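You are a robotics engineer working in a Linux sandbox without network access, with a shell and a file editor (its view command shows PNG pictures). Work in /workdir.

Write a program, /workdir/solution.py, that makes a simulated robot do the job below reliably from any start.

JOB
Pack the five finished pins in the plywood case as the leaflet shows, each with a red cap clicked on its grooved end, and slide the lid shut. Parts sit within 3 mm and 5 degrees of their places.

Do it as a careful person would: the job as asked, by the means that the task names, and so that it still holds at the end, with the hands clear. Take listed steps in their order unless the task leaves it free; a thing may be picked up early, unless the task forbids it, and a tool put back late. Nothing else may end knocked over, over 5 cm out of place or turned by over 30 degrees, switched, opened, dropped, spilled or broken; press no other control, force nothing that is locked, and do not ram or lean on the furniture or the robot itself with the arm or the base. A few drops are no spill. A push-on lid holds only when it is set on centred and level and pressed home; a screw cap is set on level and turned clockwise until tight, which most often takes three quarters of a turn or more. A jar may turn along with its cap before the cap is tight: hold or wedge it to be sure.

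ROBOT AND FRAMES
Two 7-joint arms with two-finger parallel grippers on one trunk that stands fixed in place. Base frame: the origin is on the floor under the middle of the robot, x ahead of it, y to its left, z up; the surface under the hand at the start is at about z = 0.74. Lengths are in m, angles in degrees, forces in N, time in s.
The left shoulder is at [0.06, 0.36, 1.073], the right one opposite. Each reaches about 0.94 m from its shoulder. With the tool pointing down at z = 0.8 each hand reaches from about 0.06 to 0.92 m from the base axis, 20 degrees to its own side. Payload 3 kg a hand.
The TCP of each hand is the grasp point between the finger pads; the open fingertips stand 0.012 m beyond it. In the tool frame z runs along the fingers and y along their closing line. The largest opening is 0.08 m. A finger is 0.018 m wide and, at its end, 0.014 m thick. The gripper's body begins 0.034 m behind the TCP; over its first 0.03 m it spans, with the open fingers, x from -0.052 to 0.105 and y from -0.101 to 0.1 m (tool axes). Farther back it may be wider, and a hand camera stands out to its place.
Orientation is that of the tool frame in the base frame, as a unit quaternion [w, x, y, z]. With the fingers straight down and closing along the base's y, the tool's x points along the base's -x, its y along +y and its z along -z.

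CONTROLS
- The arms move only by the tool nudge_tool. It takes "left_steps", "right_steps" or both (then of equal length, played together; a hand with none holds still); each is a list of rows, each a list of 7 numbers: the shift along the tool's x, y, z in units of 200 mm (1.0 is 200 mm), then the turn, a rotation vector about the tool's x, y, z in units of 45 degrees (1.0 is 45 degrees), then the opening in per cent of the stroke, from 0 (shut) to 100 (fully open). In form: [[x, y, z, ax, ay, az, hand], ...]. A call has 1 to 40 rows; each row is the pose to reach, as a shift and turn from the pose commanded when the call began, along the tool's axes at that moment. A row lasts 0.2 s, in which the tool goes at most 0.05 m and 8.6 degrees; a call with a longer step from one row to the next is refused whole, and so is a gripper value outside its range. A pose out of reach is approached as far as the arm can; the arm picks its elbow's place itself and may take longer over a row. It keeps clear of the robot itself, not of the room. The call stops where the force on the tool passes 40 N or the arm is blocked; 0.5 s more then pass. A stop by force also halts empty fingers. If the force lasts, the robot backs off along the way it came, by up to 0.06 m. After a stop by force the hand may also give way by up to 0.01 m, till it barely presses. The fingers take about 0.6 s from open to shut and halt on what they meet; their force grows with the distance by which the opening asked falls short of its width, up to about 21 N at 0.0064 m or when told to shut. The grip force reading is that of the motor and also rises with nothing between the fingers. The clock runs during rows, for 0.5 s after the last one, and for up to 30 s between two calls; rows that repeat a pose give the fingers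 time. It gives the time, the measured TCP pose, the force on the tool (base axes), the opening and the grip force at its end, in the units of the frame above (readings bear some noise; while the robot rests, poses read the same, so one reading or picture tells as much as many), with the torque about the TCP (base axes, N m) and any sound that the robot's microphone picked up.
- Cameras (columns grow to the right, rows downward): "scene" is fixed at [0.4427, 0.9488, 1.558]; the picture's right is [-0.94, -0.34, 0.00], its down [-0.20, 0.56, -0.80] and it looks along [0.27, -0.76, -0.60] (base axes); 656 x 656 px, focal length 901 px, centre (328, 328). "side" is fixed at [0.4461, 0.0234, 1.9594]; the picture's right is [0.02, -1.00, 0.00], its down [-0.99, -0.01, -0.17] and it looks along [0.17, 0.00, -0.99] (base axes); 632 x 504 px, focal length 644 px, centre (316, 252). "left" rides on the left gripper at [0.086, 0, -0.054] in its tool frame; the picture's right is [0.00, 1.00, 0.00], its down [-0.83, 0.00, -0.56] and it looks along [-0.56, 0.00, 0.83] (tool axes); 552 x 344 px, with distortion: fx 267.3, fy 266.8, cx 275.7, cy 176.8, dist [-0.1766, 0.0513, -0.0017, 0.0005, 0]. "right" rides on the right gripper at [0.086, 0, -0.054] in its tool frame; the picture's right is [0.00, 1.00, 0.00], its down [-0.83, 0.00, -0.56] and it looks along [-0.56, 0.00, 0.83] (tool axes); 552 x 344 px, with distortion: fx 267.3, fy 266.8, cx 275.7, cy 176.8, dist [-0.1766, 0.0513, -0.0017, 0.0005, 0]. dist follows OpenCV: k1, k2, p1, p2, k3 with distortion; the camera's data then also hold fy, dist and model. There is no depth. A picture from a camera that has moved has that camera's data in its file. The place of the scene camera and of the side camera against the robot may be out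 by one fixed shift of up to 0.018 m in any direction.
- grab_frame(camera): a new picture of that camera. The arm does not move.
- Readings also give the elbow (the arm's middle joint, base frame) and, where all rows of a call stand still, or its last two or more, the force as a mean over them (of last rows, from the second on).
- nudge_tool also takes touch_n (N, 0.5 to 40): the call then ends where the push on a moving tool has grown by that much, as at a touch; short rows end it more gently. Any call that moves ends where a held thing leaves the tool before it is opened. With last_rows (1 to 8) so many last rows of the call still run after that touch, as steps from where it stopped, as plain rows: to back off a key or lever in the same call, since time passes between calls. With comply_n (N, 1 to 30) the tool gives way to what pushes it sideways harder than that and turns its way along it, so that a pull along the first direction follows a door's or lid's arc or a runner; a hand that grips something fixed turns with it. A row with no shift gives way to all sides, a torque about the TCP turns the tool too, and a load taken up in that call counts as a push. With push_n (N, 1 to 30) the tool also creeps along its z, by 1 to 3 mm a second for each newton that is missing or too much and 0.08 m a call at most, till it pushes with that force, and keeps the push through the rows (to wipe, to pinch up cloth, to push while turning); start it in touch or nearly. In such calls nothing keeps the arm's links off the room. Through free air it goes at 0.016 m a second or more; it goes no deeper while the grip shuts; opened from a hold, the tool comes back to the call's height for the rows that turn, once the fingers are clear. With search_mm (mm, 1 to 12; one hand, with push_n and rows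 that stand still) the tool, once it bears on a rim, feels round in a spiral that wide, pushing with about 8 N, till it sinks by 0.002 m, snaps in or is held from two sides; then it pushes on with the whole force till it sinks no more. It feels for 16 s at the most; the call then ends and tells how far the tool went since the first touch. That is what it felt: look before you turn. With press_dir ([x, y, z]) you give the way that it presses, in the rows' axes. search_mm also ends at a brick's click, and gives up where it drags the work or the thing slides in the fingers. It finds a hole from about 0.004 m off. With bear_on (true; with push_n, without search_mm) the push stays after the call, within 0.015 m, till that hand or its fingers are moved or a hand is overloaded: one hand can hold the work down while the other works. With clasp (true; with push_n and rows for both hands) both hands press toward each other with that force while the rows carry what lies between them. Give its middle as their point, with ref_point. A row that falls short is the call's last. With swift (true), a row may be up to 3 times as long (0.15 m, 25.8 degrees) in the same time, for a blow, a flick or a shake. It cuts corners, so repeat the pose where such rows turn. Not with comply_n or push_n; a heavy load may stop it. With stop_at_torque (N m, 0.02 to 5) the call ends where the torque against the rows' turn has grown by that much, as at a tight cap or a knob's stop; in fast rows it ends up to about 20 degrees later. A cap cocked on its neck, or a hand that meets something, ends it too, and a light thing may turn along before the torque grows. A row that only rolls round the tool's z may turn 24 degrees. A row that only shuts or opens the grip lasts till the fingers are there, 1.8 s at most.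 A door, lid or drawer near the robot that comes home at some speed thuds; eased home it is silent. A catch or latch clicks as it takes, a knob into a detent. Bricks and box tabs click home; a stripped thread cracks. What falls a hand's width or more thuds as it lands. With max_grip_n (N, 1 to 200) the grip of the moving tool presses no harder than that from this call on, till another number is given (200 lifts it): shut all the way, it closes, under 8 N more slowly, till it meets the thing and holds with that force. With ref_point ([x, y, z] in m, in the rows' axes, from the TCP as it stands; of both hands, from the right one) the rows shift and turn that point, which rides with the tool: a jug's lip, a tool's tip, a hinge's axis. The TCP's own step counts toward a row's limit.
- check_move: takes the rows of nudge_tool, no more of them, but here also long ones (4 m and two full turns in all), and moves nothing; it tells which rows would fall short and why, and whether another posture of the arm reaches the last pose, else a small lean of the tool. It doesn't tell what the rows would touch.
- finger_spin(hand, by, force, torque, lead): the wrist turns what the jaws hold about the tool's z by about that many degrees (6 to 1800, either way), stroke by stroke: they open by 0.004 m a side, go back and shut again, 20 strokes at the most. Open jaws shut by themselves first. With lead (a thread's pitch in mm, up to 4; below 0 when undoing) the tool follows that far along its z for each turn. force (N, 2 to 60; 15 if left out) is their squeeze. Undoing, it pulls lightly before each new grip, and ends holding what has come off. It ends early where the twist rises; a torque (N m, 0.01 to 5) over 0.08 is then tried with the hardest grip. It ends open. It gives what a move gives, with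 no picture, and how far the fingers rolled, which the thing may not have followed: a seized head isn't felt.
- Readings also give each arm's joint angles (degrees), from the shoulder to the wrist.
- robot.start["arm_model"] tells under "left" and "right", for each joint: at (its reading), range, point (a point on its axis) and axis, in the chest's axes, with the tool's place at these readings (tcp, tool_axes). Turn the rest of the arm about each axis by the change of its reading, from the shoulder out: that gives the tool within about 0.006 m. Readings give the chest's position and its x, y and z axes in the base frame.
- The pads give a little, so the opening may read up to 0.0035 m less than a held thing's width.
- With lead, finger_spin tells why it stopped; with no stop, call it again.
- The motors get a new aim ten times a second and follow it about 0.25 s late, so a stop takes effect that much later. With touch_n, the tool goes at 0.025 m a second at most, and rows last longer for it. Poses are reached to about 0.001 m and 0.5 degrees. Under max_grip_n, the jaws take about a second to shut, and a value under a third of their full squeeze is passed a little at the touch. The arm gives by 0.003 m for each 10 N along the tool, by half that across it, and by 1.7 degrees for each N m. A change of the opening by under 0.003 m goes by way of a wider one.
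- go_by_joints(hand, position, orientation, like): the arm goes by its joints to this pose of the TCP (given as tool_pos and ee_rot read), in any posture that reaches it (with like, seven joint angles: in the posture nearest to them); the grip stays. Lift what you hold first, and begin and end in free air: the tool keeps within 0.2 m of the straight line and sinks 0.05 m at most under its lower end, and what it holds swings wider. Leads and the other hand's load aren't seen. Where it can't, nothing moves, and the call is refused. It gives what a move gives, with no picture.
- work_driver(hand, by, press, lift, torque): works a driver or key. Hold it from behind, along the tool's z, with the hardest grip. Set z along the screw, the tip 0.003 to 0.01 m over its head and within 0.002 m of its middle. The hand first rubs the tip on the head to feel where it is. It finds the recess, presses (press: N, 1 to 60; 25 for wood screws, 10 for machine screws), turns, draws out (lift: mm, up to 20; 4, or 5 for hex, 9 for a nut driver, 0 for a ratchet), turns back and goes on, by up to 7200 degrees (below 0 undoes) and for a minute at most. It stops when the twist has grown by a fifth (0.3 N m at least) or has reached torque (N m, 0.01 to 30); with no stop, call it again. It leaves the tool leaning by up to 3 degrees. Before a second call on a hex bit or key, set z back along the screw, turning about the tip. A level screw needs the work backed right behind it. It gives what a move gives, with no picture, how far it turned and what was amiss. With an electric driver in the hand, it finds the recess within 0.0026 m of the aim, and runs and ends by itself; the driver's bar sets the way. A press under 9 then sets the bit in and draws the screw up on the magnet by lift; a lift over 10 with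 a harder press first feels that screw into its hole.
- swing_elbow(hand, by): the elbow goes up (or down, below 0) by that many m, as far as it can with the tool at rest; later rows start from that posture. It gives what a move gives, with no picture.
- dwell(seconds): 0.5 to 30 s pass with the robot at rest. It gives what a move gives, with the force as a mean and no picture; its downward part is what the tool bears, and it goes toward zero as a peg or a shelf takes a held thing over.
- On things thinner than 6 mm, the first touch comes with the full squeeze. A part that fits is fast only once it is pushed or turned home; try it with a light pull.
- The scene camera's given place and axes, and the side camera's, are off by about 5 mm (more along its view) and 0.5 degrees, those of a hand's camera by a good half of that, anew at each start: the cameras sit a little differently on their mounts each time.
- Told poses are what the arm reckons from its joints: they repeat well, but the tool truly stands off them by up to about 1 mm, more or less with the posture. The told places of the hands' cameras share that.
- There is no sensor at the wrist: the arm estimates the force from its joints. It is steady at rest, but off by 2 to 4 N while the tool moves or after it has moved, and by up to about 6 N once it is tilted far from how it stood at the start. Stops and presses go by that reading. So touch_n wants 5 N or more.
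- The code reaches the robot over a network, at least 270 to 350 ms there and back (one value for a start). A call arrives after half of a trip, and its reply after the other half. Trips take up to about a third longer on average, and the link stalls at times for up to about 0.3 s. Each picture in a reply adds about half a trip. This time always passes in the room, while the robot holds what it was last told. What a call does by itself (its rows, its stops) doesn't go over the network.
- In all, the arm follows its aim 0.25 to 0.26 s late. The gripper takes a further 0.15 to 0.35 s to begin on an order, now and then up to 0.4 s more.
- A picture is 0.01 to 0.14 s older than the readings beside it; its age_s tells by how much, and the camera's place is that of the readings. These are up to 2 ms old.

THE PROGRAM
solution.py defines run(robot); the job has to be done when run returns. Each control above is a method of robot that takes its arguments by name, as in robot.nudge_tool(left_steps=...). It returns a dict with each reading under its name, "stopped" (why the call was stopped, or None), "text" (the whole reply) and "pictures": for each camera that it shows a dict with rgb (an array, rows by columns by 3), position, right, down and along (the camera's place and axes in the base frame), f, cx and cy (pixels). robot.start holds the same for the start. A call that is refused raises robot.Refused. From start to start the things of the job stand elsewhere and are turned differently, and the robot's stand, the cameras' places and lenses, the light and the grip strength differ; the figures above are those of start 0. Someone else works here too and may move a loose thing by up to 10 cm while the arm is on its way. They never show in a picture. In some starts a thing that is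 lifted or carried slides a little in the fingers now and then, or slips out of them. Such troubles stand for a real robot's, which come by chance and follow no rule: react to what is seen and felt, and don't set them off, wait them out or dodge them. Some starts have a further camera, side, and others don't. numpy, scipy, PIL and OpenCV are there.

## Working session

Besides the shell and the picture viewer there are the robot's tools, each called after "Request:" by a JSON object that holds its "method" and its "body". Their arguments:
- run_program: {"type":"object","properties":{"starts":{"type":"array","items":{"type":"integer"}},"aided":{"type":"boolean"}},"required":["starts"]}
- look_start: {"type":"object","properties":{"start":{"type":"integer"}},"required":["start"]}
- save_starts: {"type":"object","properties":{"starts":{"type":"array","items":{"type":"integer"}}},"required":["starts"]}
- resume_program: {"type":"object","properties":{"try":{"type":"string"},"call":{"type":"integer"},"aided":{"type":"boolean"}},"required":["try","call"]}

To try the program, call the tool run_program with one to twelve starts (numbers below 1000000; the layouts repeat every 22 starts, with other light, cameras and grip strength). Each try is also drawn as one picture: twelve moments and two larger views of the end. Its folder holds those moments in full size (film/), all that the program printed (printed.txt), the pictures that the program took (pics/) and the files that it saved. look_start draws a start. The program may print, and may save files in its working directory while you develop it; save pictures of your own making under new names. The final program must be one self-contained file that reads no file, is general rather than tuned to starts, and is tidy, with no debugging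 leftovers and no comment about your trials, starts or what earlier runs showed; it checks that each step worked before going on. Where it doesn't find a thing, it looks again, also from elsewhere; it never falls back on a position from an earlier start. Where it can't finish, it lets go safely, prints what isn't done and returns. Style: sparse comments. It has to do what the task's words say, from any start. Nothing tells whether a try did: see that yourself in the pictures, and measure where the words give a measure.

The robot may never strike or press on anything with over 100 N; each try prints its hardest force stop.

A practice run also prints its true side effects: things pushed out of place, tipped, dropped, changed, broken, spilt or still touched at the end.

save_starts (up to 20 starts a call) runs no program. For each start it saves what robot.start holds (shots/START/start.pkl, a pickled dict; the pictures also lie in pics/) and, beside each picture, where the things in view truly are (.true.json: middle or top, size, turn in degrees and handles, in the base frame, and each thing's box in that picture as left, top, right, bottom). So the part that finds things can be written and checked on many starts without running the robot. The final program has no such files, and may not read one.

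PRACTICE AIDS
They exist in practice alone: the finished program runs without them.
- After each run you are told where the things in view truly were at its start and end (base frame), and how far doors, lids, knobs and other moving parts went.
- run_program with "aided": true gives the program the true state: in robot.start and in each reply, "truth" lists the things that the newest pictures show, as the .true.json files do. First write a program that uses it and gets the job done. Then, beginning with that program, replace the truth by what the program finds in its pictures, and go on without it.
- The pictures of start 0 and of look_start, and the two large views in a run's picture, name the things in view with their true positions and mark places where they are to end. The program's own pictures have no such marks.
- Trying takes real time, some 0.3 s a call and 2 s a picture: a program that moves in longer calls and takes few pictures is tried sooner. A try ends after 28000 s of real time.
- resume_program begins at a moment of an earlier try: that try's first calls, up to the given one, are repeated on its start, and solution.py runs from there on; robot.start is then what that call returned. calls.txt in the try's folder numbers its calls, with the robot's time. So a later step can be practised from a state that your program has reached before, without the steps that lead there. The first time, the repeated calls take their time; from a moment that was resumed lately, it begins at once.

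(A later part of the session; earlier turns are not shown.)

View /workdir/view/a.png

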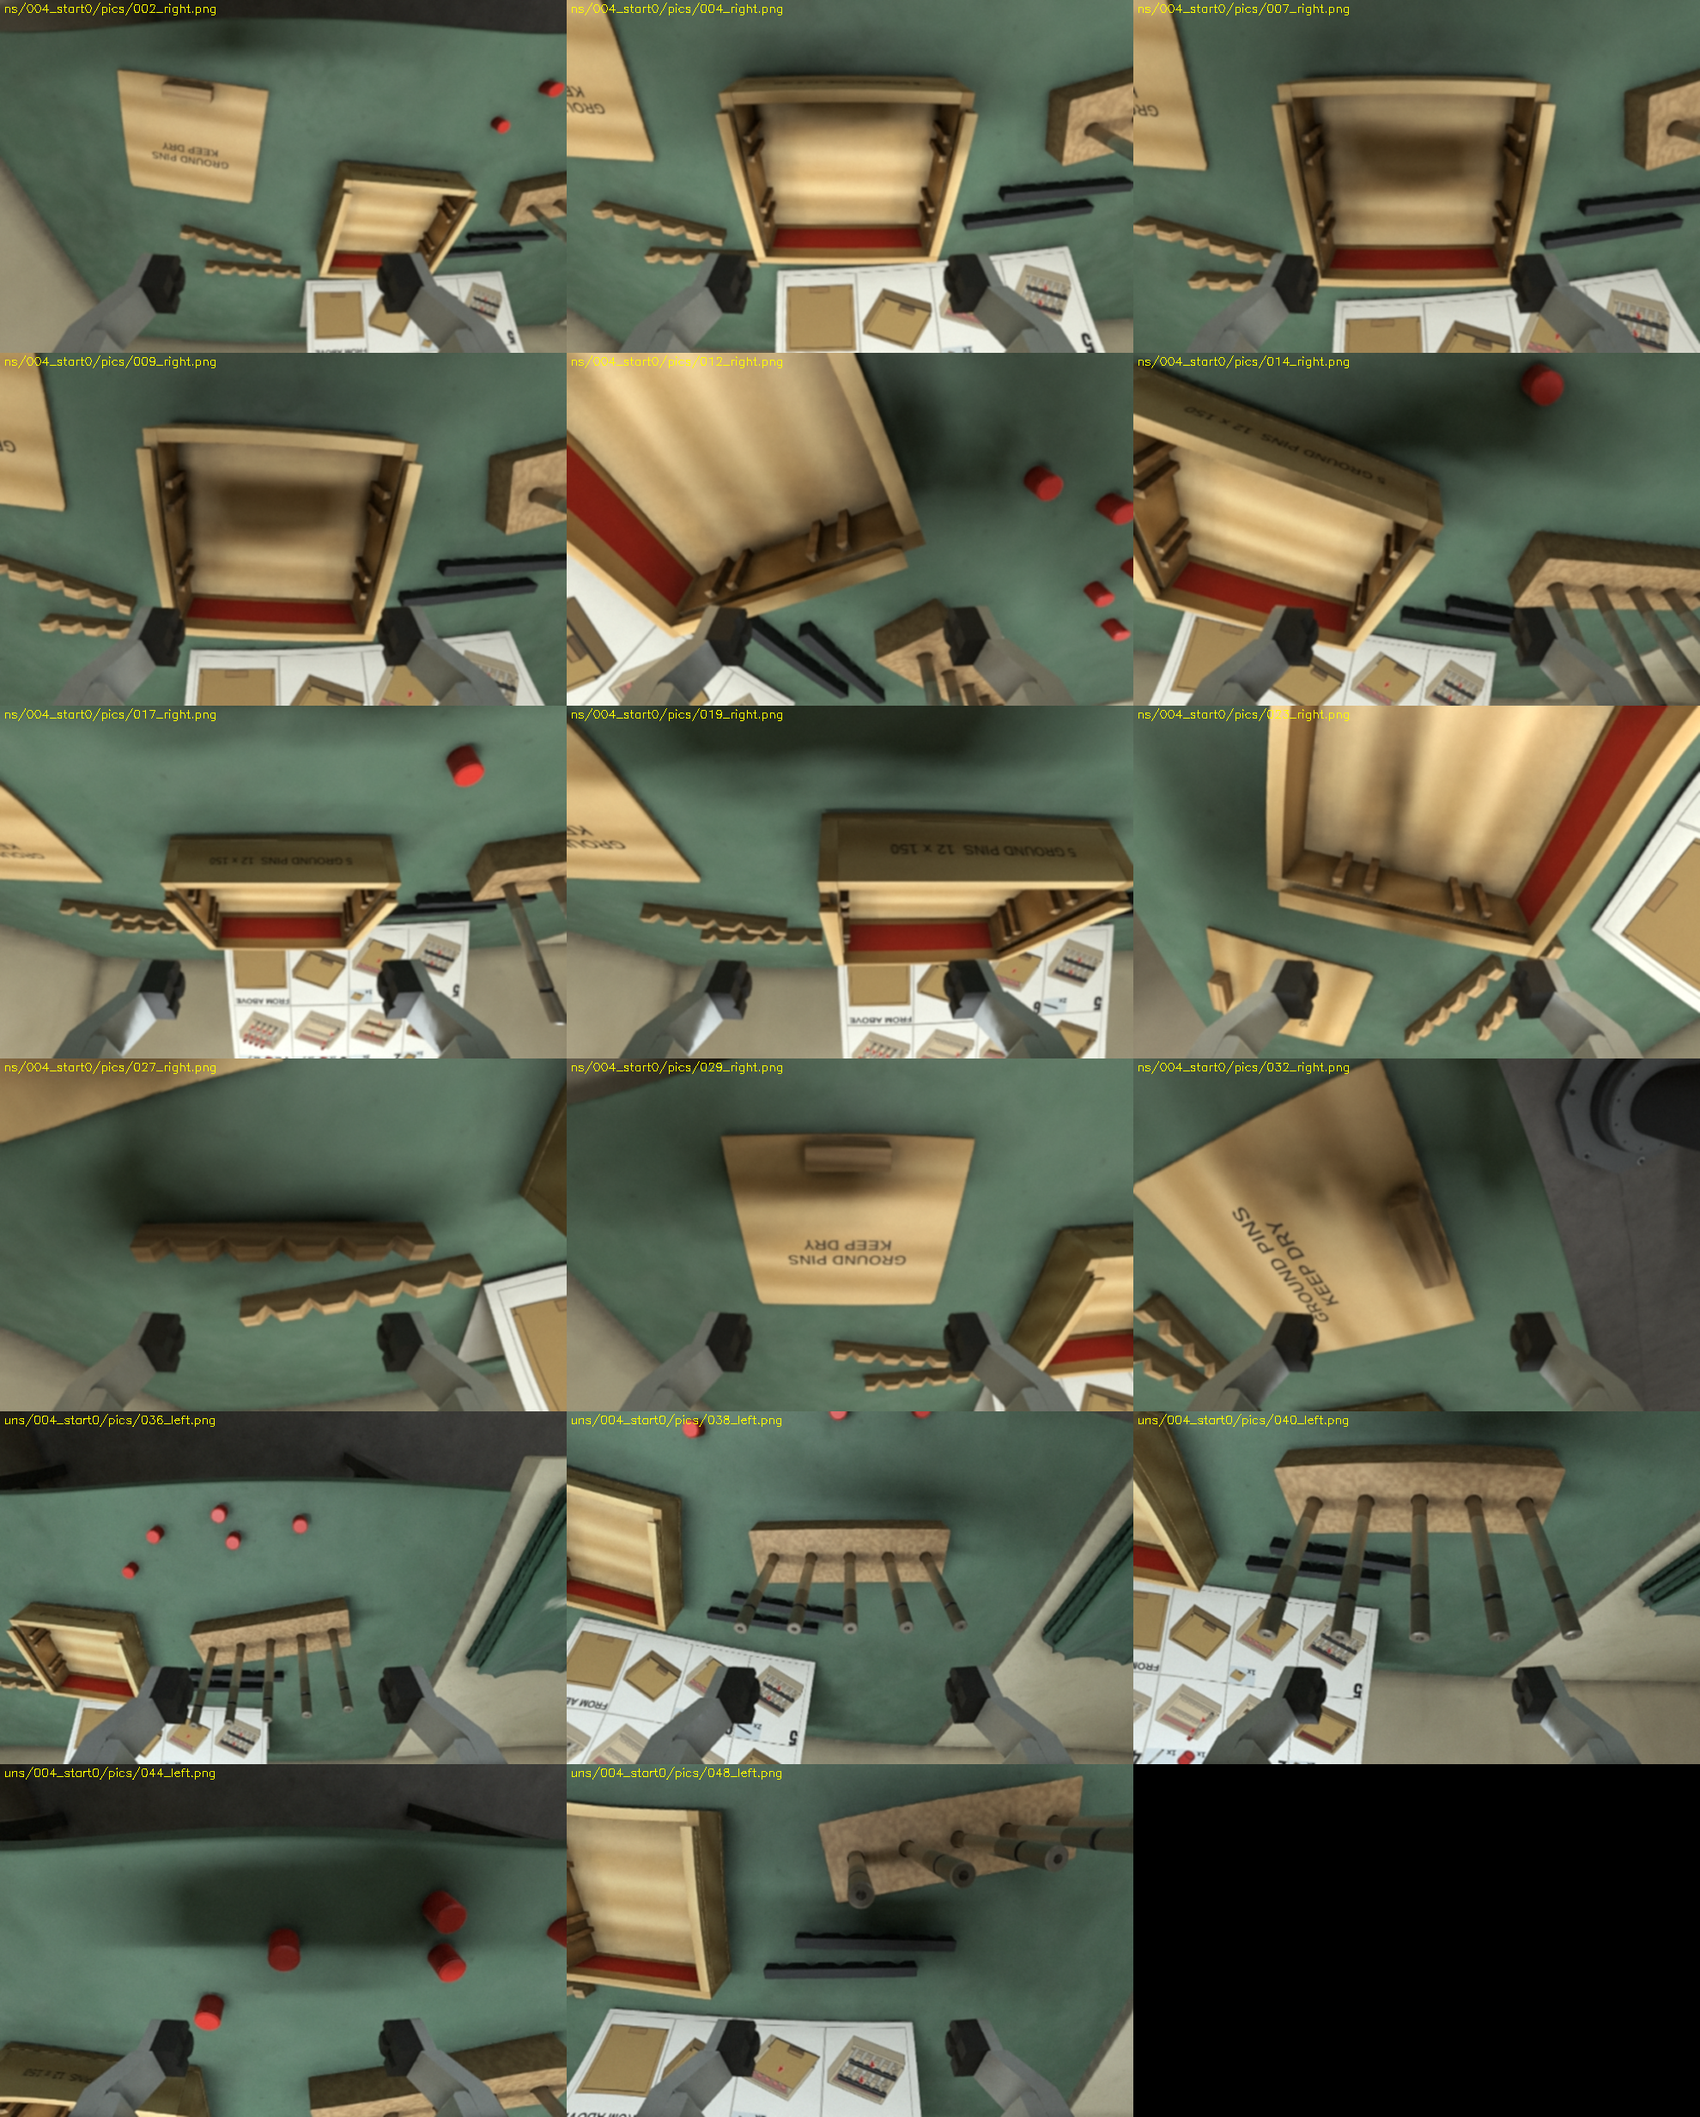

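```bash
cd /workdir; cat > tools/zoom.py <<'E'
import sys,cv2,numpy as np
def zoom(f,box,k=4,gamma=0.6,flip=True):
    im=cv2.imread(f) if isinstance(f,str) else f
    x0,y0,x1,y1=box; im=im[y0:y1,x0:x1]
    im=(255*(im/255.)**gamma).astype(np.uint8)
    im=cv2.resize(im,None,fx=k,fy=k,interpolation=cv2.INTER_CUBIC)
    return im[::-1,::-1].copy() if flip else im
def stack(ims,out,cols=1):
    H=max(i.shape[0] for i in ims);W=max(i.shape[1] for i in ims)
    ims=[np.pad(i,((0,H-i.shape[0]),(0,W-i.shape[1]),(0,0))) for i in ims]
    while len(ims)%cols: ims.append(np.zeros_like(ims[0]))
    cv2.imwrite(out,np.vstack([np.hstack(ims[i:i+cols]) for i in range(0,len(ims),cols)]))
E
python3 - <<'E'
import sys; sys.path.insert(0,'tools')
from zoom import *
d='runs/004_start0/pics/'
stack([zoom(d+'012_right.png',(90,130,370,290),5),zoom(d+'023_right.png',(120,110,420,270),5)],'view/a.png')
E
```

```text
(no output)
```

View /workdir/view/a.png

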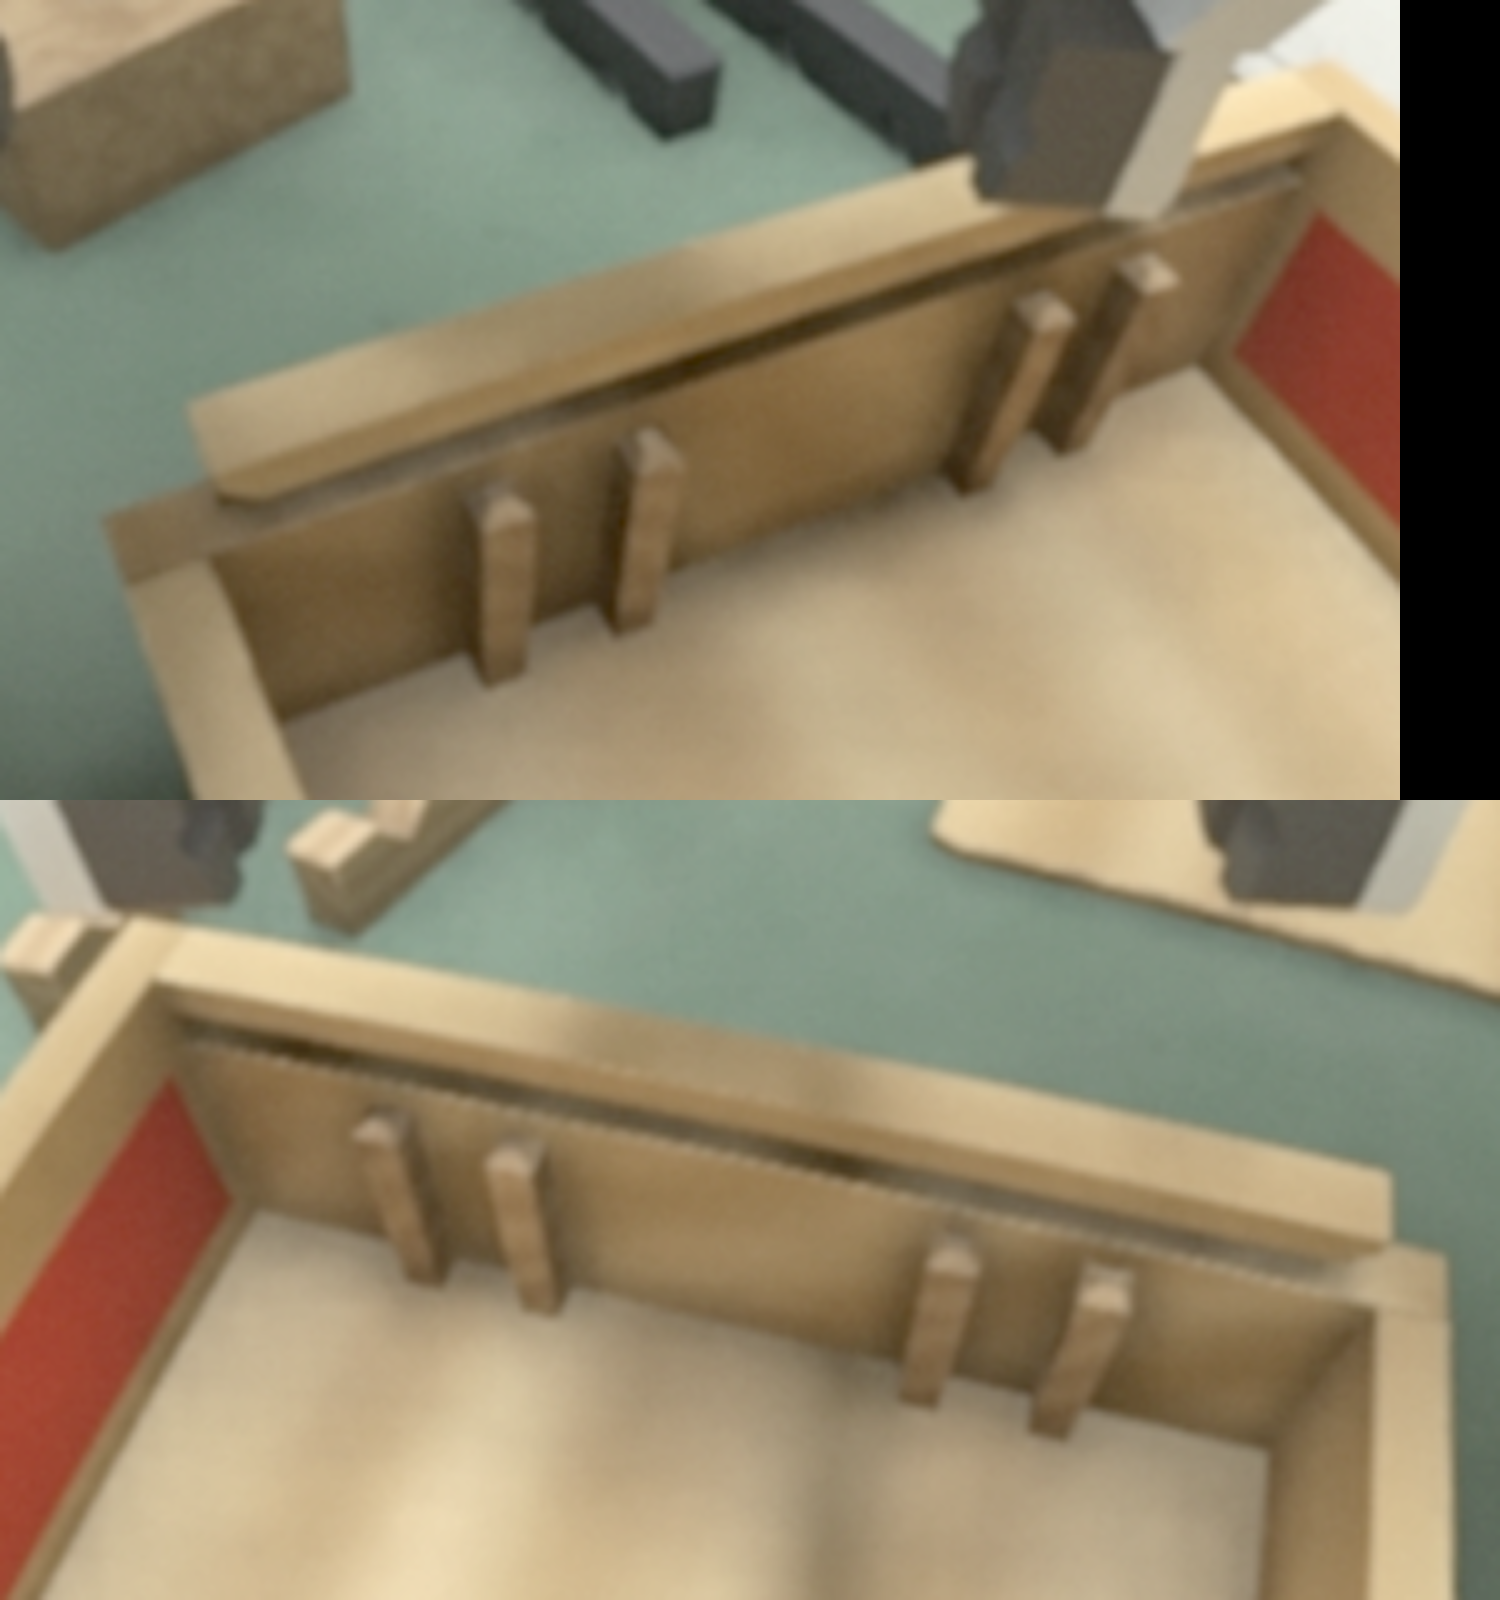

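```bash
cd /workdir; cat > tools/geo.py <<'E'
import numpy as np, cv2, json, pickle
from scipy.spatial.transform import Rotation as Rot
def rz(d): return Rot.from_euler('z',d,degrees=True).as_matrix()
def load(f):
    p=json.load(open(f.replace('.png','.json'))); p['rgb']=cv2.imread(f)[:,:,::-1].copy(); return p
def proj(p,X):
    R=np.array([p['right'],p['down'],p['along']]); c=(np.asarray(X)-np.array(p['position']))@R.T
    x=c[...,0]/c[...,2]; y=c[...,1]/c[...,2]
    if 'dist' in p:
        k1,k2,p1,p2,k3=p['dist']; r2=x*x+y*y; g=1+k1*r2+k2*r2*r2
        x,y=x*g+2*p1*x*y+p2*(r2+2*x*x), y*g+p1*(r2+2*y*y)+2*p2*x*y
    return np.stack([p['f']*x+p['cx'],p.get('fy',p['f'])*y+p['cy']],-1)
def ortho(p,o,a,b,ra,rb,k=6,gamma=0.6,grid=10):
    A=np.arange(ra[0]*k,ra[1]*k)/k; Bv=np.arange(rb[1]*k,rb[0]*k,-1)/k
    X=np.array(o)+1e-3*(A[None,:,None]*np.array(a)+Bv[:,None,None]*np.array(b))
    uv=proj(p,X).astype(np.float32)
    im=cv2.remap(p['rgb'][:,:,::-1],uv[...,0],uv[...,1],cv2.INTER_CUBIC)
    im=(255*(im/255.)**gamma).astype(np.uint8); ov=im.copy()
    for t in range(int(np.ceil(ra[0]/grid))*grid,ra[1],grid):
        x=int((t-ra[0])*k); cv2.line(ov,(x,0),(x,im.shape[0]),(255,0,0),1); cv2.putText(im,str(t),(x+2,12),0,0.4,(255,255,255),1)
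    for t in range(int(np.ceil(rb[0]/grid))*grid,rb[1],grid):
        y=int((rb[1]-t)*k); cv2.line(ov,(0,y),(im.shape[1],y),(255,0,0),1); cv2.putText(im,str(t),(2,y-2),0,0.4,(255,255,255),1)
    return cv2.addWeighted(im,0.7,ov,0.3,0)
E
python3 - <<'E'
import sys; sys.path.insert(0,'tools')
from zoom import *; from geo import *
d='runs/004_start0/pics/'
R=rz(-96); o=np.array([0.792,-0.037,0.74]); u,v,w=R.T
ims=[ortho(load(d+'012_right.png'),o-0.085*u,v,w,(-100,100),(-5,70),7),ortho(load(d+'023_right.png'),o+0.085*u,v,w,(-100,100),(-5,70),7),ortho(load(d+'019_right.png'),o-0.088*v,u,w,(-100,100),(-5,70),7)]
R=rz(-111); o=np.array([0.847,-0.279,0.74]); u,v,w=R.T
ims+=[ortho(load(d+'027_right.png'),o-0.006*v,u,w,(-100,100),(-10,40),7)]
cv2.imwrite('view/a.png',np.vstack(ims))
E
```

```text
(no output)
```

View /workdir/view/a.png

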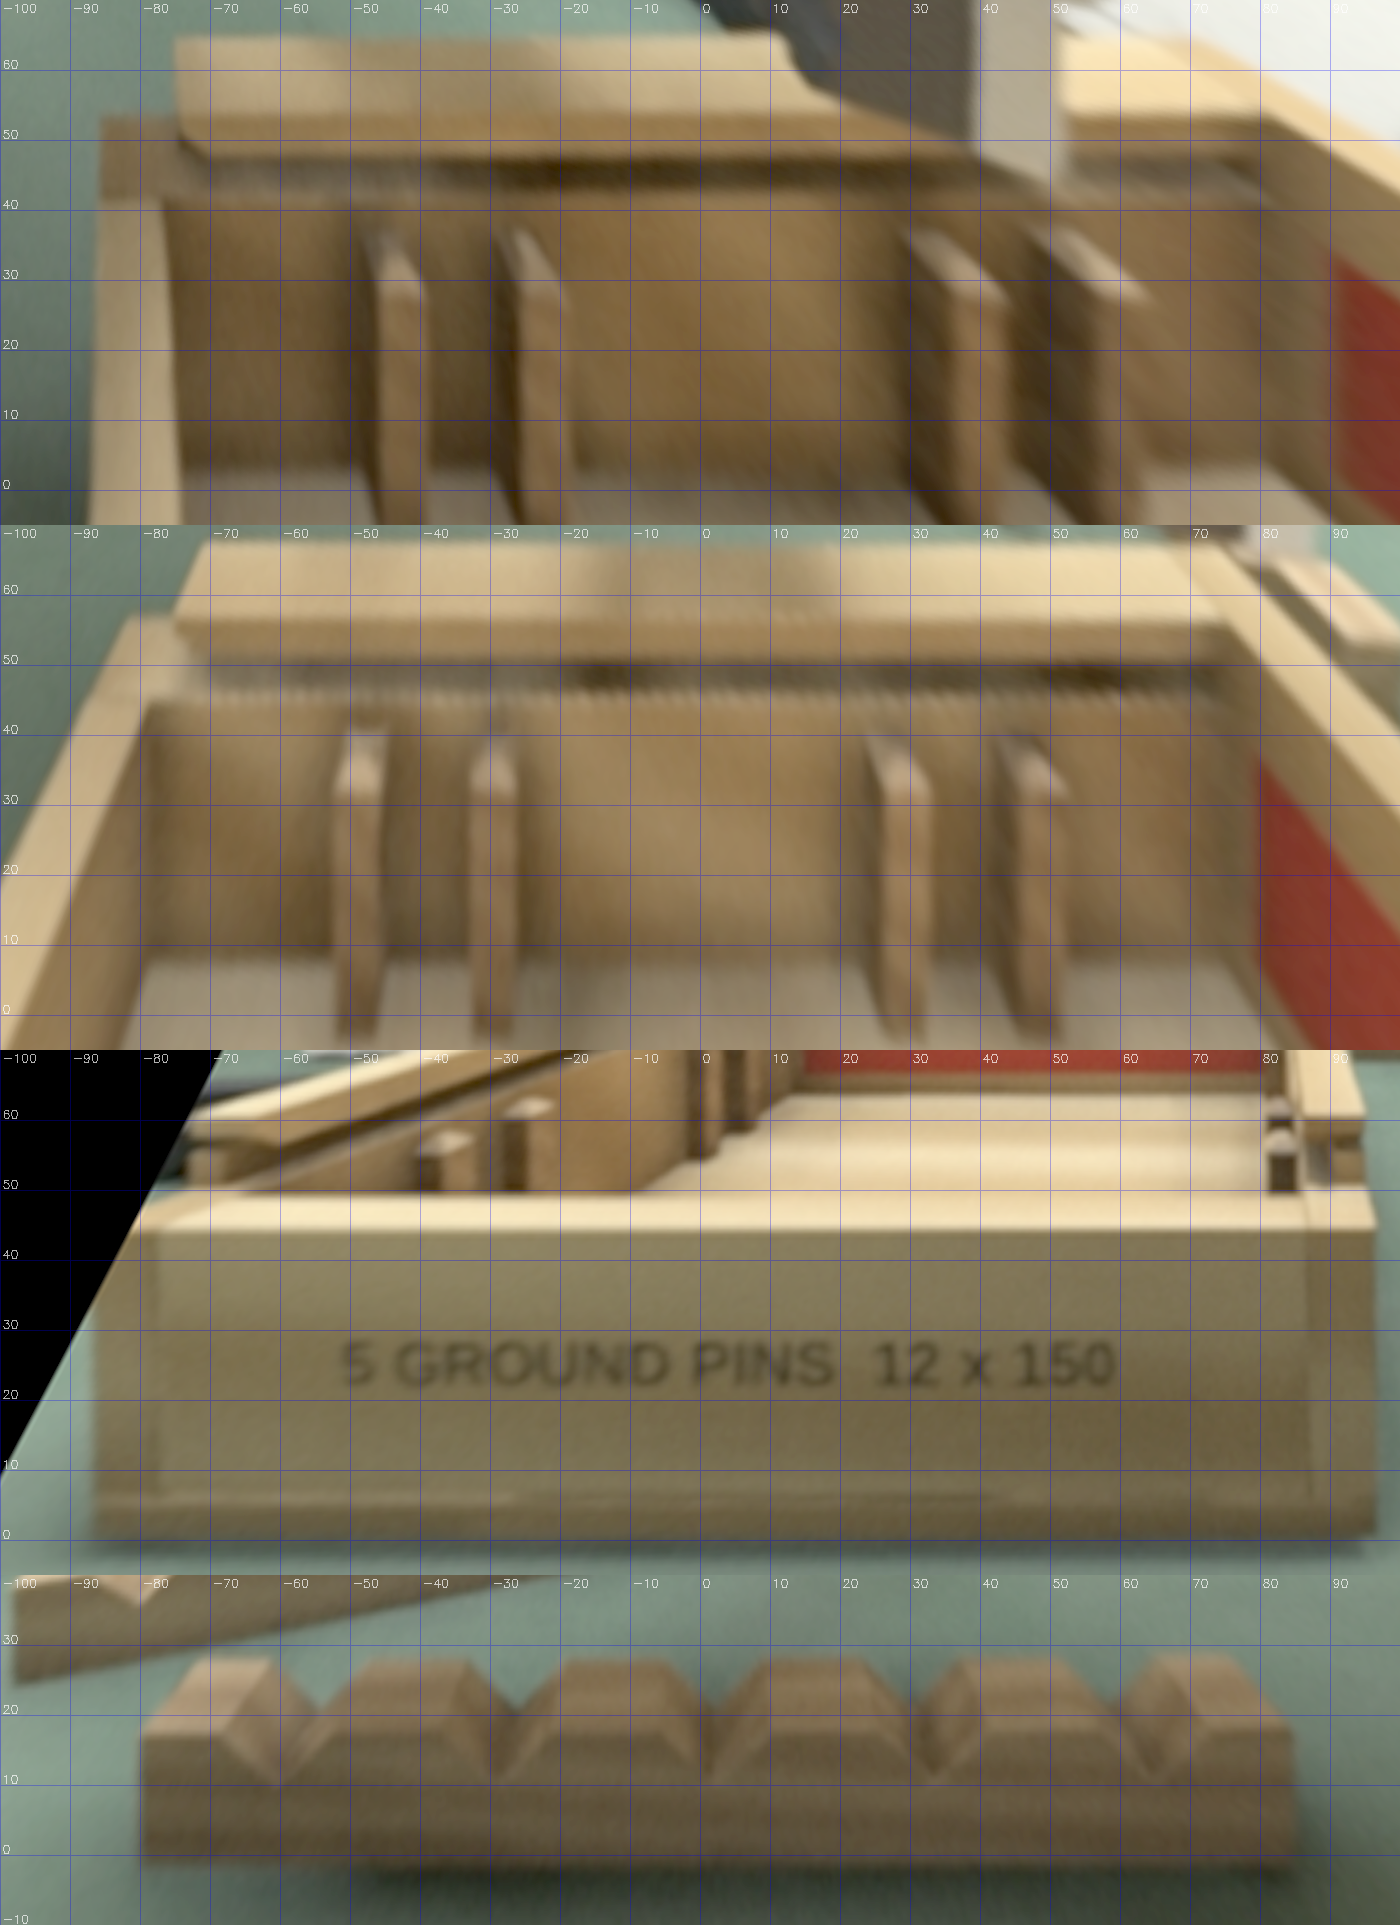

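```bash
cd /workdir; cat > tools/kin.py <<'E'
import numpy as np, pickle
from scipy.spatial.transform import Rotation as Rot
R0=np.diag([-1.,1,-1])
def rot(ax,d): return Rot.from_euler(ax,d,degrees=True).as_matrix()
def skew(a): return np.array([[0,-a[2],a[1]],[a[2],0,-a[0]],[-a[1],a[0],0]])
class Arm:
    def __init__(s,start,h):
        m=start['arm_model'][h]; c=np.array(start['chest position'])
        s.at=np.array(m['at']); s.rng=np.array(m['range']); s.P=np.array(m['point'])+c
        s.A=np.array(m['axis']); s.A/=np.linalg.norm(s.A,axis=1)[:,None]
        s.tcp=np.array(m['tcp'])+c; s.R=Rot.from_matrix(np.array(m['tool_axes']).T).as_matrix(); s.K=[skew(a) for a in s.A]
    def fk(s,q):
        R=np.eye(3);t=np.zeros(3);P=[];A=[]
        for i,a in enumerate(np.radians(q-s.at)):
            P.append(R@s.P[i]+t);A.append(R@s.A[i])
            Ri=np.eye(3)+np.sin(a)*s.K[i]+(1-np.cos(a))*s.K[i]@s.K[i]
            t=t+R@(s.P[i]-Ri@s.P[i]);R=R@Ri
        return R@s.tcp+t,R@s.R,np.array(P),np.array(A)
    def ik(s,p,R,q,n=80):
        q=np.array(q,float)
        for it in range(n):
            t,Rt,P,A=s.fk(q)
            e=np.r_[p-t,0.3*Rot.from_matrix(R@Rt.T).as_rotvec()]
            if np.linalg.norm(e)<2e-4: return q
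            J=np.vstack([np.cross(A,t-P).T,0.3*A.T])
            d=np.degrees(J.T@np.linalg.solve(J@J.T+1e-4*np.eye(6),e))
            q=np.clip(q+d*min(1,20/np.abs(d).max()),s.rng[:,0],s.rng[:,1])
        return None
E
python3 - <<'E'
import sys,json,glob; sys.path.insert(0,'tools')
from kin import *
for s in (0,22,1,23):
    print(s,[(t['centre'],t['yaw']) for t in json.load(open(f'shots/{s}/pics/000_side.true.json'))['things']][:3])
st=pickle.load(open('shots/0/start.pkl','rb'))
L=Arm(st,'left'); rng=np.random.default_rng(0)
np.set_printoptions(precision=3,suppress=True,linewidth=200)
for az in (0,-20):
  R=rot('z',az)@np.array([[0,0,1.],[0,-1,0],[1,0,0]]).T
  print('az',az,np.linalg.det(R))
  sols=[]
  for i in range(150):
    q=L.ik(np.array([0.74,0.25,0.826]),R,rng.uniform(L.rng[:,0],L.rng[:,1]))
    if q is not None:
        t,_,P,A=L.fk(q)
        if q[1]>0 and P[4][2]>0.8: sols.append((P[3][1],q,P[3],P[4],np.min(np.minimum(q-L.rng[:,0],L.rng[:,1]-q))))
  for x in sorted(sols,key=lambda x:x[0]): print(np.round(x[1]),x[2],x[3],round(x[4]))
E
python3 - <<'E'
import pickle,numpy as np,sys
sys.path.insert(0,'/workdir/tools')
log=pickle.load(open('/workdir/runs/004_start0/log.pkl','rb'))
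print(log[1][2]['truth'][0], log[1][2]['pictures']['right']['position'])
E
```

```text
0 [([0.792, -0.037, 0.769], -96.0), ([0.912, -0.25, 0.75], -95.0), ([0.847, 0.217, 0.748], -91.0)]
22 [([0.792, -0.037, 0.769], -96.0), ([0.912, -0.25, 0.75], -95.0), ([0.847, 0.217, 0.748], -91.0)]
1 [([0.751, -0.005, 0.769], -105.0), ([0.789, -0.263, 0.75], -87.0), ([0.837, 0.239, 0.748], -89.0)]
23 [([0.751, -0.005, 0.769], -105.0), ([0.789, -0.263, 0.75], -87.0), ([0.837, 0.239, 0.748], -89.0)]
az 0 1.0
[  80.   91.  -66.  109. -140.   38.   53.] [0.191 0.063 1.033] [0.533 0.18  0.879] 8
[  83.   99.  -70.  108. -139.   33.   60.] [0.177 0.065 0.996] [0.533 0.174 0.87 ] 0
[  83.   99.  -70.  108. -139.   33.   60.] [0.177 0.065 0.996] [0.533 0.174 0.87 ] 0
[  77.   85.  -64.  110. -141.   41.   48.] [0.203 0.066 1.062] [0.533 0.185 0.885] 14
[  73.   77.  -59.  112. -143.   46.   41.] [0.22  0.077 1.1  ] [0.533 0.192 0.892] 21
[  61.   62.  -47.  114. -149.   56.   27.] [0.261 0.123 1.173] [0.533 0.21  0.905] 15
[  59.   60.  -45.  114. -150.   57.   25.] [0.265 0.129 1.18 ] [0.533 0.213 0.906] 14
[  58.   59.  -44.  114. -150.   58.   24.] [0.269 0.136 1.187] [0.533 0.215 0.907] 14
[  57.   58.  -43.  114. -151.   58.   23.] [0.27  0.138 1.188] [0.533 0.215 0.907] 13
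[  54.   56.  -40.  115. -152.   60.   21.] [0.277 0.151 1.199] [0.533 0.219 0.908] 12
[  53.   55.  -39.  115. -152.   60.   20.] [0.279 0.154 1.201] [0.533 0.22  0.909] 12
[  51.   54.  -37.  115. -153.   61.   18.] [0.284 0.164 1.207] [0.533 0.223 0.91 ] 11
[  32.   46.  -18.  116. -160.   67.    6.] [0.312 0.235 1.238] [0.533 0.241 0.914] 4
[  26.   44.  -13.  117. -162.   68.    3.] [0.318 0.254 1.243] [0.533 0.246 0.914] 2
[-47.  73.  55. 117. 164.  69. -48.] [0.323 0.547 1.123] [0.533 0.316 0.885] 0
[-47.  73.  55. 117. 164.  69. -48.] [0.323 0.547 1.123] [0.533 0.316 0.885] 0
[-47.  73.  55. 117. 164.  69. -48.] [0.323 0.547 1.123] [0.533 0.316 0.885] 0
[-47.  73.  55. 117. 164.  69. -48.] [0.323 0.547 1.123] [0.533 0.316 0.885] 0
[-47.  73.  55. 117. 164.  69. -48.] [0.323 0.547 1.123] [0.533 0.316 0.885] 0
[-48.  73.  55. 117. 164.  69. -48.] [0.323 0.547 1.123] [0.533 0.316 0.885] 0
[-58.  90.  64. 115. 155.  63. -63.] [0.292 0.587 1.036] [0.533 0.329 0.866] 9
[-59.  92.  64. 115. 154.  62. -65.] [0.288 0.59  1.027] [0.533 0.33  0.864] 7
[-59.  94.  65. 115. 153.  61. -66.] [0.284 0.591 1.017] [0.533 0.331 0.861] 5
[-62.  99.  67. 114. 151.  59. -70.] [0.273 0.594 0.992] [0.533 0.333 0.856] 0
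az -20 0.9999999999999998
[  77.   94.  -65.  115. -154.   63.   67.] [0.201 0.071 1.015] [0.518 0.245 0.86 ] 5
[  79.   98.  -66.  115. -152.   62.   70.] [0.192 0.072 0.994] [0.517 0.243 0.856] 1
[  75.   90.  -63.  116. -156.   65.   63.] [0.211 0.073 1.037] [0.518 0.247 0.865] 8
[  67.   75.  -56.  117. -164.   70.   51.] [0.247 0.095 1.11 ] [0.522 0.257 0.881] 0
[  67.   75.  -56.  117. -164.   70.   51.] [0.247 0.095 1.11 ] [0.522 0.257 0.881] 0
[  67.   75.  -56.  117. -164.   70.   51.] [0.247 0.095 1.11 ] [0.522 0.257 0.881] 0
[  67.   75.  -56.  117. -164.   70.   51.] [0.247 0.095 1.11 ] [0.522 0.257 0.881] 0
[  67.   75.  -56.  117. -164.   70.   51.] [0.247 0.095 1.11 ] [0.522 0.257 0.881] 0
[ -1.  44.   6. 117. 162.  70.   2.] [0.337 0.356 1.245] [0.544 0.318 0.914] 2
[-23.  49.  28. 115. 155.  64. -11.] [0.338 0.438 1.226] [0.551 0.336 0.912] 9
[-33.  54.  37. 114. 151.  60. -17.] [0.334 0.478 1.206] [0.554 0.345 0.91 ] 13
[-38.  57.  42. 114. 149.  58. -21.] [0.33  0.5   1.192] [0.556 0.35  0.908] 15
[-39.  58.  43. 114. 149.  58. -22.] [0.329 0.503 1.19 ] [0.556 0.351 0.908] 15
[-48.  68.  52. 112. 144.  51. -31.] [0.316 0.549 1.146] [0.561 0.363 0.901] 20
[-49.  69.  53. 112. 144.  51. -32.] [0.315 0.552 1.143] [0.561 0.364 0.901] 20
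[-54.  75.  58. 111. 141.  46. -38.] [0.304 0.573 1.11 ] [0.564 0.371 0.896] 23
[-55.  77.  59. 111. 141.  45. -39.] [0.302 0.578 1.102] [0.564 0.373 0.894] 22
[-56.  79.  60. 111. 141.  44. -41.] [0.299 0.582 1.094] [0.565 0.375 0.893] 20
[-59.  85.  64. 110. 139.  40. -46.] [0.289 0.593 1.064] [0.567 0.38  0.887] 14
[-62.  94.  68. 108. 138.  34. -54.] [0.273 0.602 1.02 ] [0.57  0.388 0.878] 5
[-64.  99.  70. 107. 137.  31. -58.] [0.264 0.603 0.996] [0.571 0.391 0.872] 0
{'name': 'plywood case', 'centre': [0.792, -0.037, 0.769], 'size': [0.19, 0.176, 0.058], 'yaw': -96.0, 'tilt': 0, 'foot_top_z': [0.74, 0.798]} [ 0.6515 -0.0223  0.9765]
```

```bash
cd /workdir
cat > tools/fit0.py <<'E'
import numpy as np, cv2, sys
from geo import *
from scipy.ndimage import map_coordinates
def camframe(p,d):
    R=np.array([p['right'],p['down'],p['along']]); R=Rot.from_matrix(R).as_matrix()
    return Rot.from_rotvec(d[3:]).as_matrix()@R, np.array(p['position'])+R.T@d[:3]
def pj(p,d,X):
    R,c=camframe(p,d); q=dict(p); q.update(right=R[0],down=R[1],along=R[2],position=c); return proj(q,X)
def hidden(P,c,boxes,eps=0.25):
    D=c-P; h=np.zeros(len(P),bool)
    for lo,hi in boxes:
        with np.errstate(divide='ignore',invalid='ignore'):
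            a=(np.array(lo)+eps*0.2-P)/D; b=(np.array(hi)-eps*0.2-P)/D
        t0=np.minimum(a,b).max(1); t1=np.maximum(a,b).min(1)
        h|=(t1>t0)&(t1>1e-4)&(t0<1)
    return h
def case_model(m):
    U,Ui,V,Vi,fl,le,rb,top,rs,gd,rp,rh=[m[k] for k in 'U Ui V Vi fl le rb top rs gd rp rh'.split()]
    E=[];Bx=[((-U,-V,0),(U,V,fl)),((-U,-V,0),(U,-m['Vf'],le)),((-U,Vi,0),(U,V,top))]
    for s in (-1,1):
        def bx(u0,u1,v0,v1,z0,z1): Bx.append(((min(s*u0,s*u1),v0,z0),(max(s*u0,s*u1),v1,z1)))
        bx(Ui,U,-V,V,0,le); bx(Ui,U,rs,V,rb,top); bx(gd,U,rs,V,0,top)
        E+=[((s*U,rs,top),(s*U,V,top)),((s*Ui,rs,top),(s*Ui,Vi,top)),((s*Ui,rs+4,rb),(s*Ui,Vi,rb)),((s*Ui,rs,le),(s*Ui,Vi,le)),
            ((s*Ui,-m['Vf'],fl),(s*Ui,Vi,fl)),((s*U,-V,0),(s*U,V,0)),((s*U,-V,0),(s*U,-V,le)),((s*U,V,0),(s*U,V,top)),((s*Ui,rs,top),(s*U,rs,top)),((s*U,-V,le),(s*U,rs,le))]
        for k in ('a','b'):
            for t in (-1,1):
                v0=m['s'+k]+t*m['sw']; v1=v0+t*m['rw']; bx(Ui-rp,Ui,min(v0,v1),max(v0,v1),0,rh)
                E+=[((s*(Ui-rp),v,fl),(s*(Ui-rp),v,rh)) for v in (v0,v1)]+[((s*(Ui-rp),v0,fl),(s*(Ui-rp),v1,fl)),((s*(Ui-rp),v0,rh),(s*(Ui-rp),v1,rh))]
    E+=[((-U,V,top),(U,V,top)),((-Ui,Vi,top),(Ui,Vi,top)),((-Ui,Vi,fl),(Ui,Vi,fl)),((-U,-V,le),(U,-V,le)),((-Ui,-m['Vf'],le),(Ui,-m['Vf'],le)),((-Ui,-m['Vf'],fl),(Ui,-m['Vf'],fl)),((-U,-V,0),(U,-V,0)),((-U,V,0),(U,V,0))]
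    return np.array(E,float),Bx
def fingermask(uv):
    u,v=uv.T
    return (v>235)&(np.abs(u-276)>80)&(np.abs(u-276)<245)
def search(img,uv,n,L):
    t=np.stack([-n[:,1],n[:,0]],1); s=np.arange(-L-1,L+1.01,0.5)
    pr=0
    for a in (-1.2,0,1.2):
        q=(uv[:,None]+s[None,:,None]*n[:,None]+a*t[:,None]).astype(np.float32)
        pr=pr+cv2.remap(img,q[...,0],q[...,1],cv2.INTER_CUBIC)/3
    g=np.linalg.norm(pr[:,2:]-pr[:,:-2],axis=2); s=s[1:-1]
    pk=(g[:,1:-1]>=g[:,:-2])&(g[:,1:-1]>g[:,2:])
    sc=np.where(pk,g[:,1:-1]*np.exp(-0.5*(s[1:-1]/(0.7*L))**2),0); i=sc.argmax(1)+1; r=np.arange(len(i))
    a,b,c=g[r,i-1],g[r,i],g[r,i+1]
    off=s[i]+0.25*(a-c)/np.minimum(a-2*b+c,-1e-6)
    return off,(sc.max(1)>0)&(b>5),b
def fit(pics,model,m,pose,d,free,Ls=(8,6,4,3,2,2,2),freecam=True,mask=fingermask,jit=0,sep=3.0):
    m=dict(m); pose=np.array(pose,float); d=np.array(d,float); J=np.zeros((len(pics),3))
    def world(P,pose): return P*1e-3@rz(pose[3]).T+pose[:3]
    for L in Ls:
        E,Bx=model(m); S=[]
        for k,p in enumerate(pics):
            R,c=camframe(p,d); co=(c-pose[:3])@rz(pose[3])*1e3
            ln=np.linalg.norm(E[:,1]-E[:,0],axis=1); idx=np.concatenate([[i]*max(1,int(l/2)) for i,l in enumerate(ln)])
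            fr=np.concatenate([(np.arange(max(1,int(l/2)))+1)/(max(1,int(l/2))+1) for l in ln])
            P=E[idx,0]+fr[:,None]*(E[idx,1]-E[idx,0]); T=(E[idx,1]-E[idx,0])/ln[idx,None]
            W=world(P,pose)+J[k]; uv=pj(p,d,W); t=pj(p,d,world(P+T,pose)+J[k])-uv; tl=np.linalg.norm(t,axis=1); t/=tl[:,None]; n=np.stack([-t[:,1],t[:,0]],1)
            cam=(W-c)@R.T
            ok=~hidden(P,co,Bx)&(uv[:,0]>4)&(uv[:,0]<547)&(uv[:,1]>4)&(uv[:,1]<339)&~mask(uv)&(cam[:,2]>0.02)&(np.hypot(cam[:,0],cam[:,1])<1.6*cam[:,2])
            idx,fr,uv,n=idx[ok],fr[ok],uv[ok],n[ok]
            dd=uv[:,None]-uv[None]; near=(np.abs((dd*n[:,None]).sum(2))<sep)&(np.linalg.norm(dd,axis=2)<sep+1.5)&(idx[:,None]!=idx[None])
            off,ok,st=search(p['f32'],uv,n,L); ok&=~near.any(1)|(L>4)
            S.append((idx[ok],fr[ok],uv[ok]+off[ok,None]*n[ok],n[ok],st[ok]))
        def unpack(x):
            mm=dict(m); 
            for i,kk in enumerate(free if L<=3 else []): mm[kk]+=x[10+i]
            return mm,pose+x[:4]*[1e-3,1e-3,1e-3,1],d+x[4:10]*1e-3,J+x[10+len(free):].reshape(-1,3)*1e-3
        def res(x):
            mm,ps,dd,JJ=unpack(x); E,_=model(mm)
            return np.concatenate([((pj(p,dd,world(E[i,0]+f[:,None]*(E[i,1]-E[i,0]),ps)+JJ[k])-q)*n).sum(1) for k,(p,(i,f,q,n,_)) in enumerate(zip(pics,S))])
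        N=10+len(free)+3*len(pics); x=np.zeros(N); r=res(x); A=np.stack([(res(x+1e-3*e)-r)/1e-3 for e in np.eye(N)],1)
        sig=np.r_[100,100,2,100,[3,3,3,6,6,6] if freecam else [1e-4]*6,[10]*len(free),[jit+1e-4]*(3*len(pics))]
        cur=np.r_[0,0,(pose[2]-0.74)*1e3,0,d*1e3 if freecam else np.zeros(6),[0]*len(free),J.ravel()*1e3]
        for it in range(8):
            e=r+A@x; w=1/(1+(e/(L/5))**2)**2*np.minimum(1,np.concatenate([s[4] for s in S])/15)*0.5
            x=-np.linalg.solve(A.T@(A*w[:,None])+np.diag(1/sig**2),A.T@(w*r)+cur/sig**2)
        m,pose,d,J=unpack(x)
    e=r+A@x; print('n',len(e),'mad',np.median(np.abs(e)).round(3),'inl',(np.abs(e)<1).mean().round(2))
    return m,pose,d,J,S
def prep(f):
    p=load(f); p['f32']=cv2.GaussianBlur((255*(p['rgb']/255.)**0.8).astype(np.float32),(0,0),0.5); return p
def overlay(p,d,model,m,pose,k=3,J=0):
    im=cv2.resize((255*(p['rgb'][:,:,::-1]/255.)**0.7).astype(np.uint8),None,fx=k,fy=k,interpolation=cv2.INTER_CUBIC); E,Bx=model(m)
    R,c=camframe(p,d); co=(c-pose[:3])@rz(pose[3])*1e3
    for a,b in E:
        P=a+np.linspace(0,1,int(np.linalg.norm(b-a)/1.5)+2)[:,None]*(b-a); P=P[~hidden(P,co,Bx)]
        if len(P):
            for q in pj(p,d,P*1e-3@rz(pose[3]).T+pose[:3]+J): cv2.circle(im,tuple(int(z) for z in np.clip((q+0.5)*k-0.5,-99,9999).round()),1,(255,0,255),-1)
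    return im
CASE=dict(U=95,Ui=85,V=88,Vi=78,Vf=78,fl=6,le=46,rb=52,top=58,rs=-76,gd=90.5,rp=6,rh=37,sa=-38,sb=38,sw=6.75,rw=6)
E
cd tools; python3 - <<'E'
from fit0 import *; from zoom import stack
np.set_printoptions(precision=2,suppress=True,linewidth=200)
d='../runs/004_start0/pics/'
pics=[prep(d+f'{i:03d}_right.png') for i in (2,4,7,9,12,14,17,19,23)]
m,pose,dl,J,S=fit(pics,case_model,CASE,[0.792,-0.037,0.74,-96],np.zeros(6),[],Ls=(10,8,8,6,6,4,4,3,2,2))
print(pose*[1e3,1e3,1e3,1],dl*1e3)
m,pose,dl,J,S=fit(pics,case_model,CASE,pose,dl,[],Ls=(3,2,2),jit=0.7)
print(pose*[1e3,1e3,1e3,1],dl*1e3,J*1e3)
m,pose,dl,J,S=fit(pics,case_model,CASE,pose,dl,'Ui V Vi Vf fl le rb top rs rp rh sa sb sw rw'.split(),Ls=(4,3,3,2,2,2),jit=0.7)
print(pose*[1e3,1e3,1e3,1],dl*1e3,{k:round(float(v),2) for k,v in m.items()})
stack([overlay(pics[i],dl,case_model,m,pose,3,J[i])[150:950,200:1400] for i in (4,8)],'../view/a.png')
E
```

```text
n 7161 mad 0.371 inl 0.84
[792.07 -38.04 739.82 -96.11] [ 0.14  1.34 -3.97 -1.14 -6.57 -2.85]
n 7151 mad 0.308 inl 0.85
[792.14 -37.93 739.63 -96.07] [ 0.3   1.87 -3.83 -3.42 -6.63 -2.26] [[-0.41 -0.4  -0.38]
 [-0.33  0.17  0.04]
 [-0.03  0.14  0.08]
 [ 0.02  0.    0.04]
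 [-0.02  0.32  0.31]
 [ 0.29  0.13 -0.04]
 [ 0.17 -0.19 -0.68]
 [ 0.18 -0.04  0.24]
 [ 0.12 -0.13  0.35]]
n 6826 mad 0.166 inl 0.94
[791.69 -37.97 739.09 -96.04] [ 0.   -0.37 -1.73 -0.6  -7.53 -1.69] {'U': 95.0, 'Ui': 84.78, 'V': 88.07, 'Vi': 78.51, 'Vf': 78.99, 'fl': 5.24, 'le': 44.77, 'rb': 50.03, 'top': 55.89, 'rs': -75.91, 'gd': 90.5, 'rp': 6.27, 'rh': 39.7, 'sa': -38.27, 'sb': 37.37, 'sw': 6.09, 'rw': 6.42}
```

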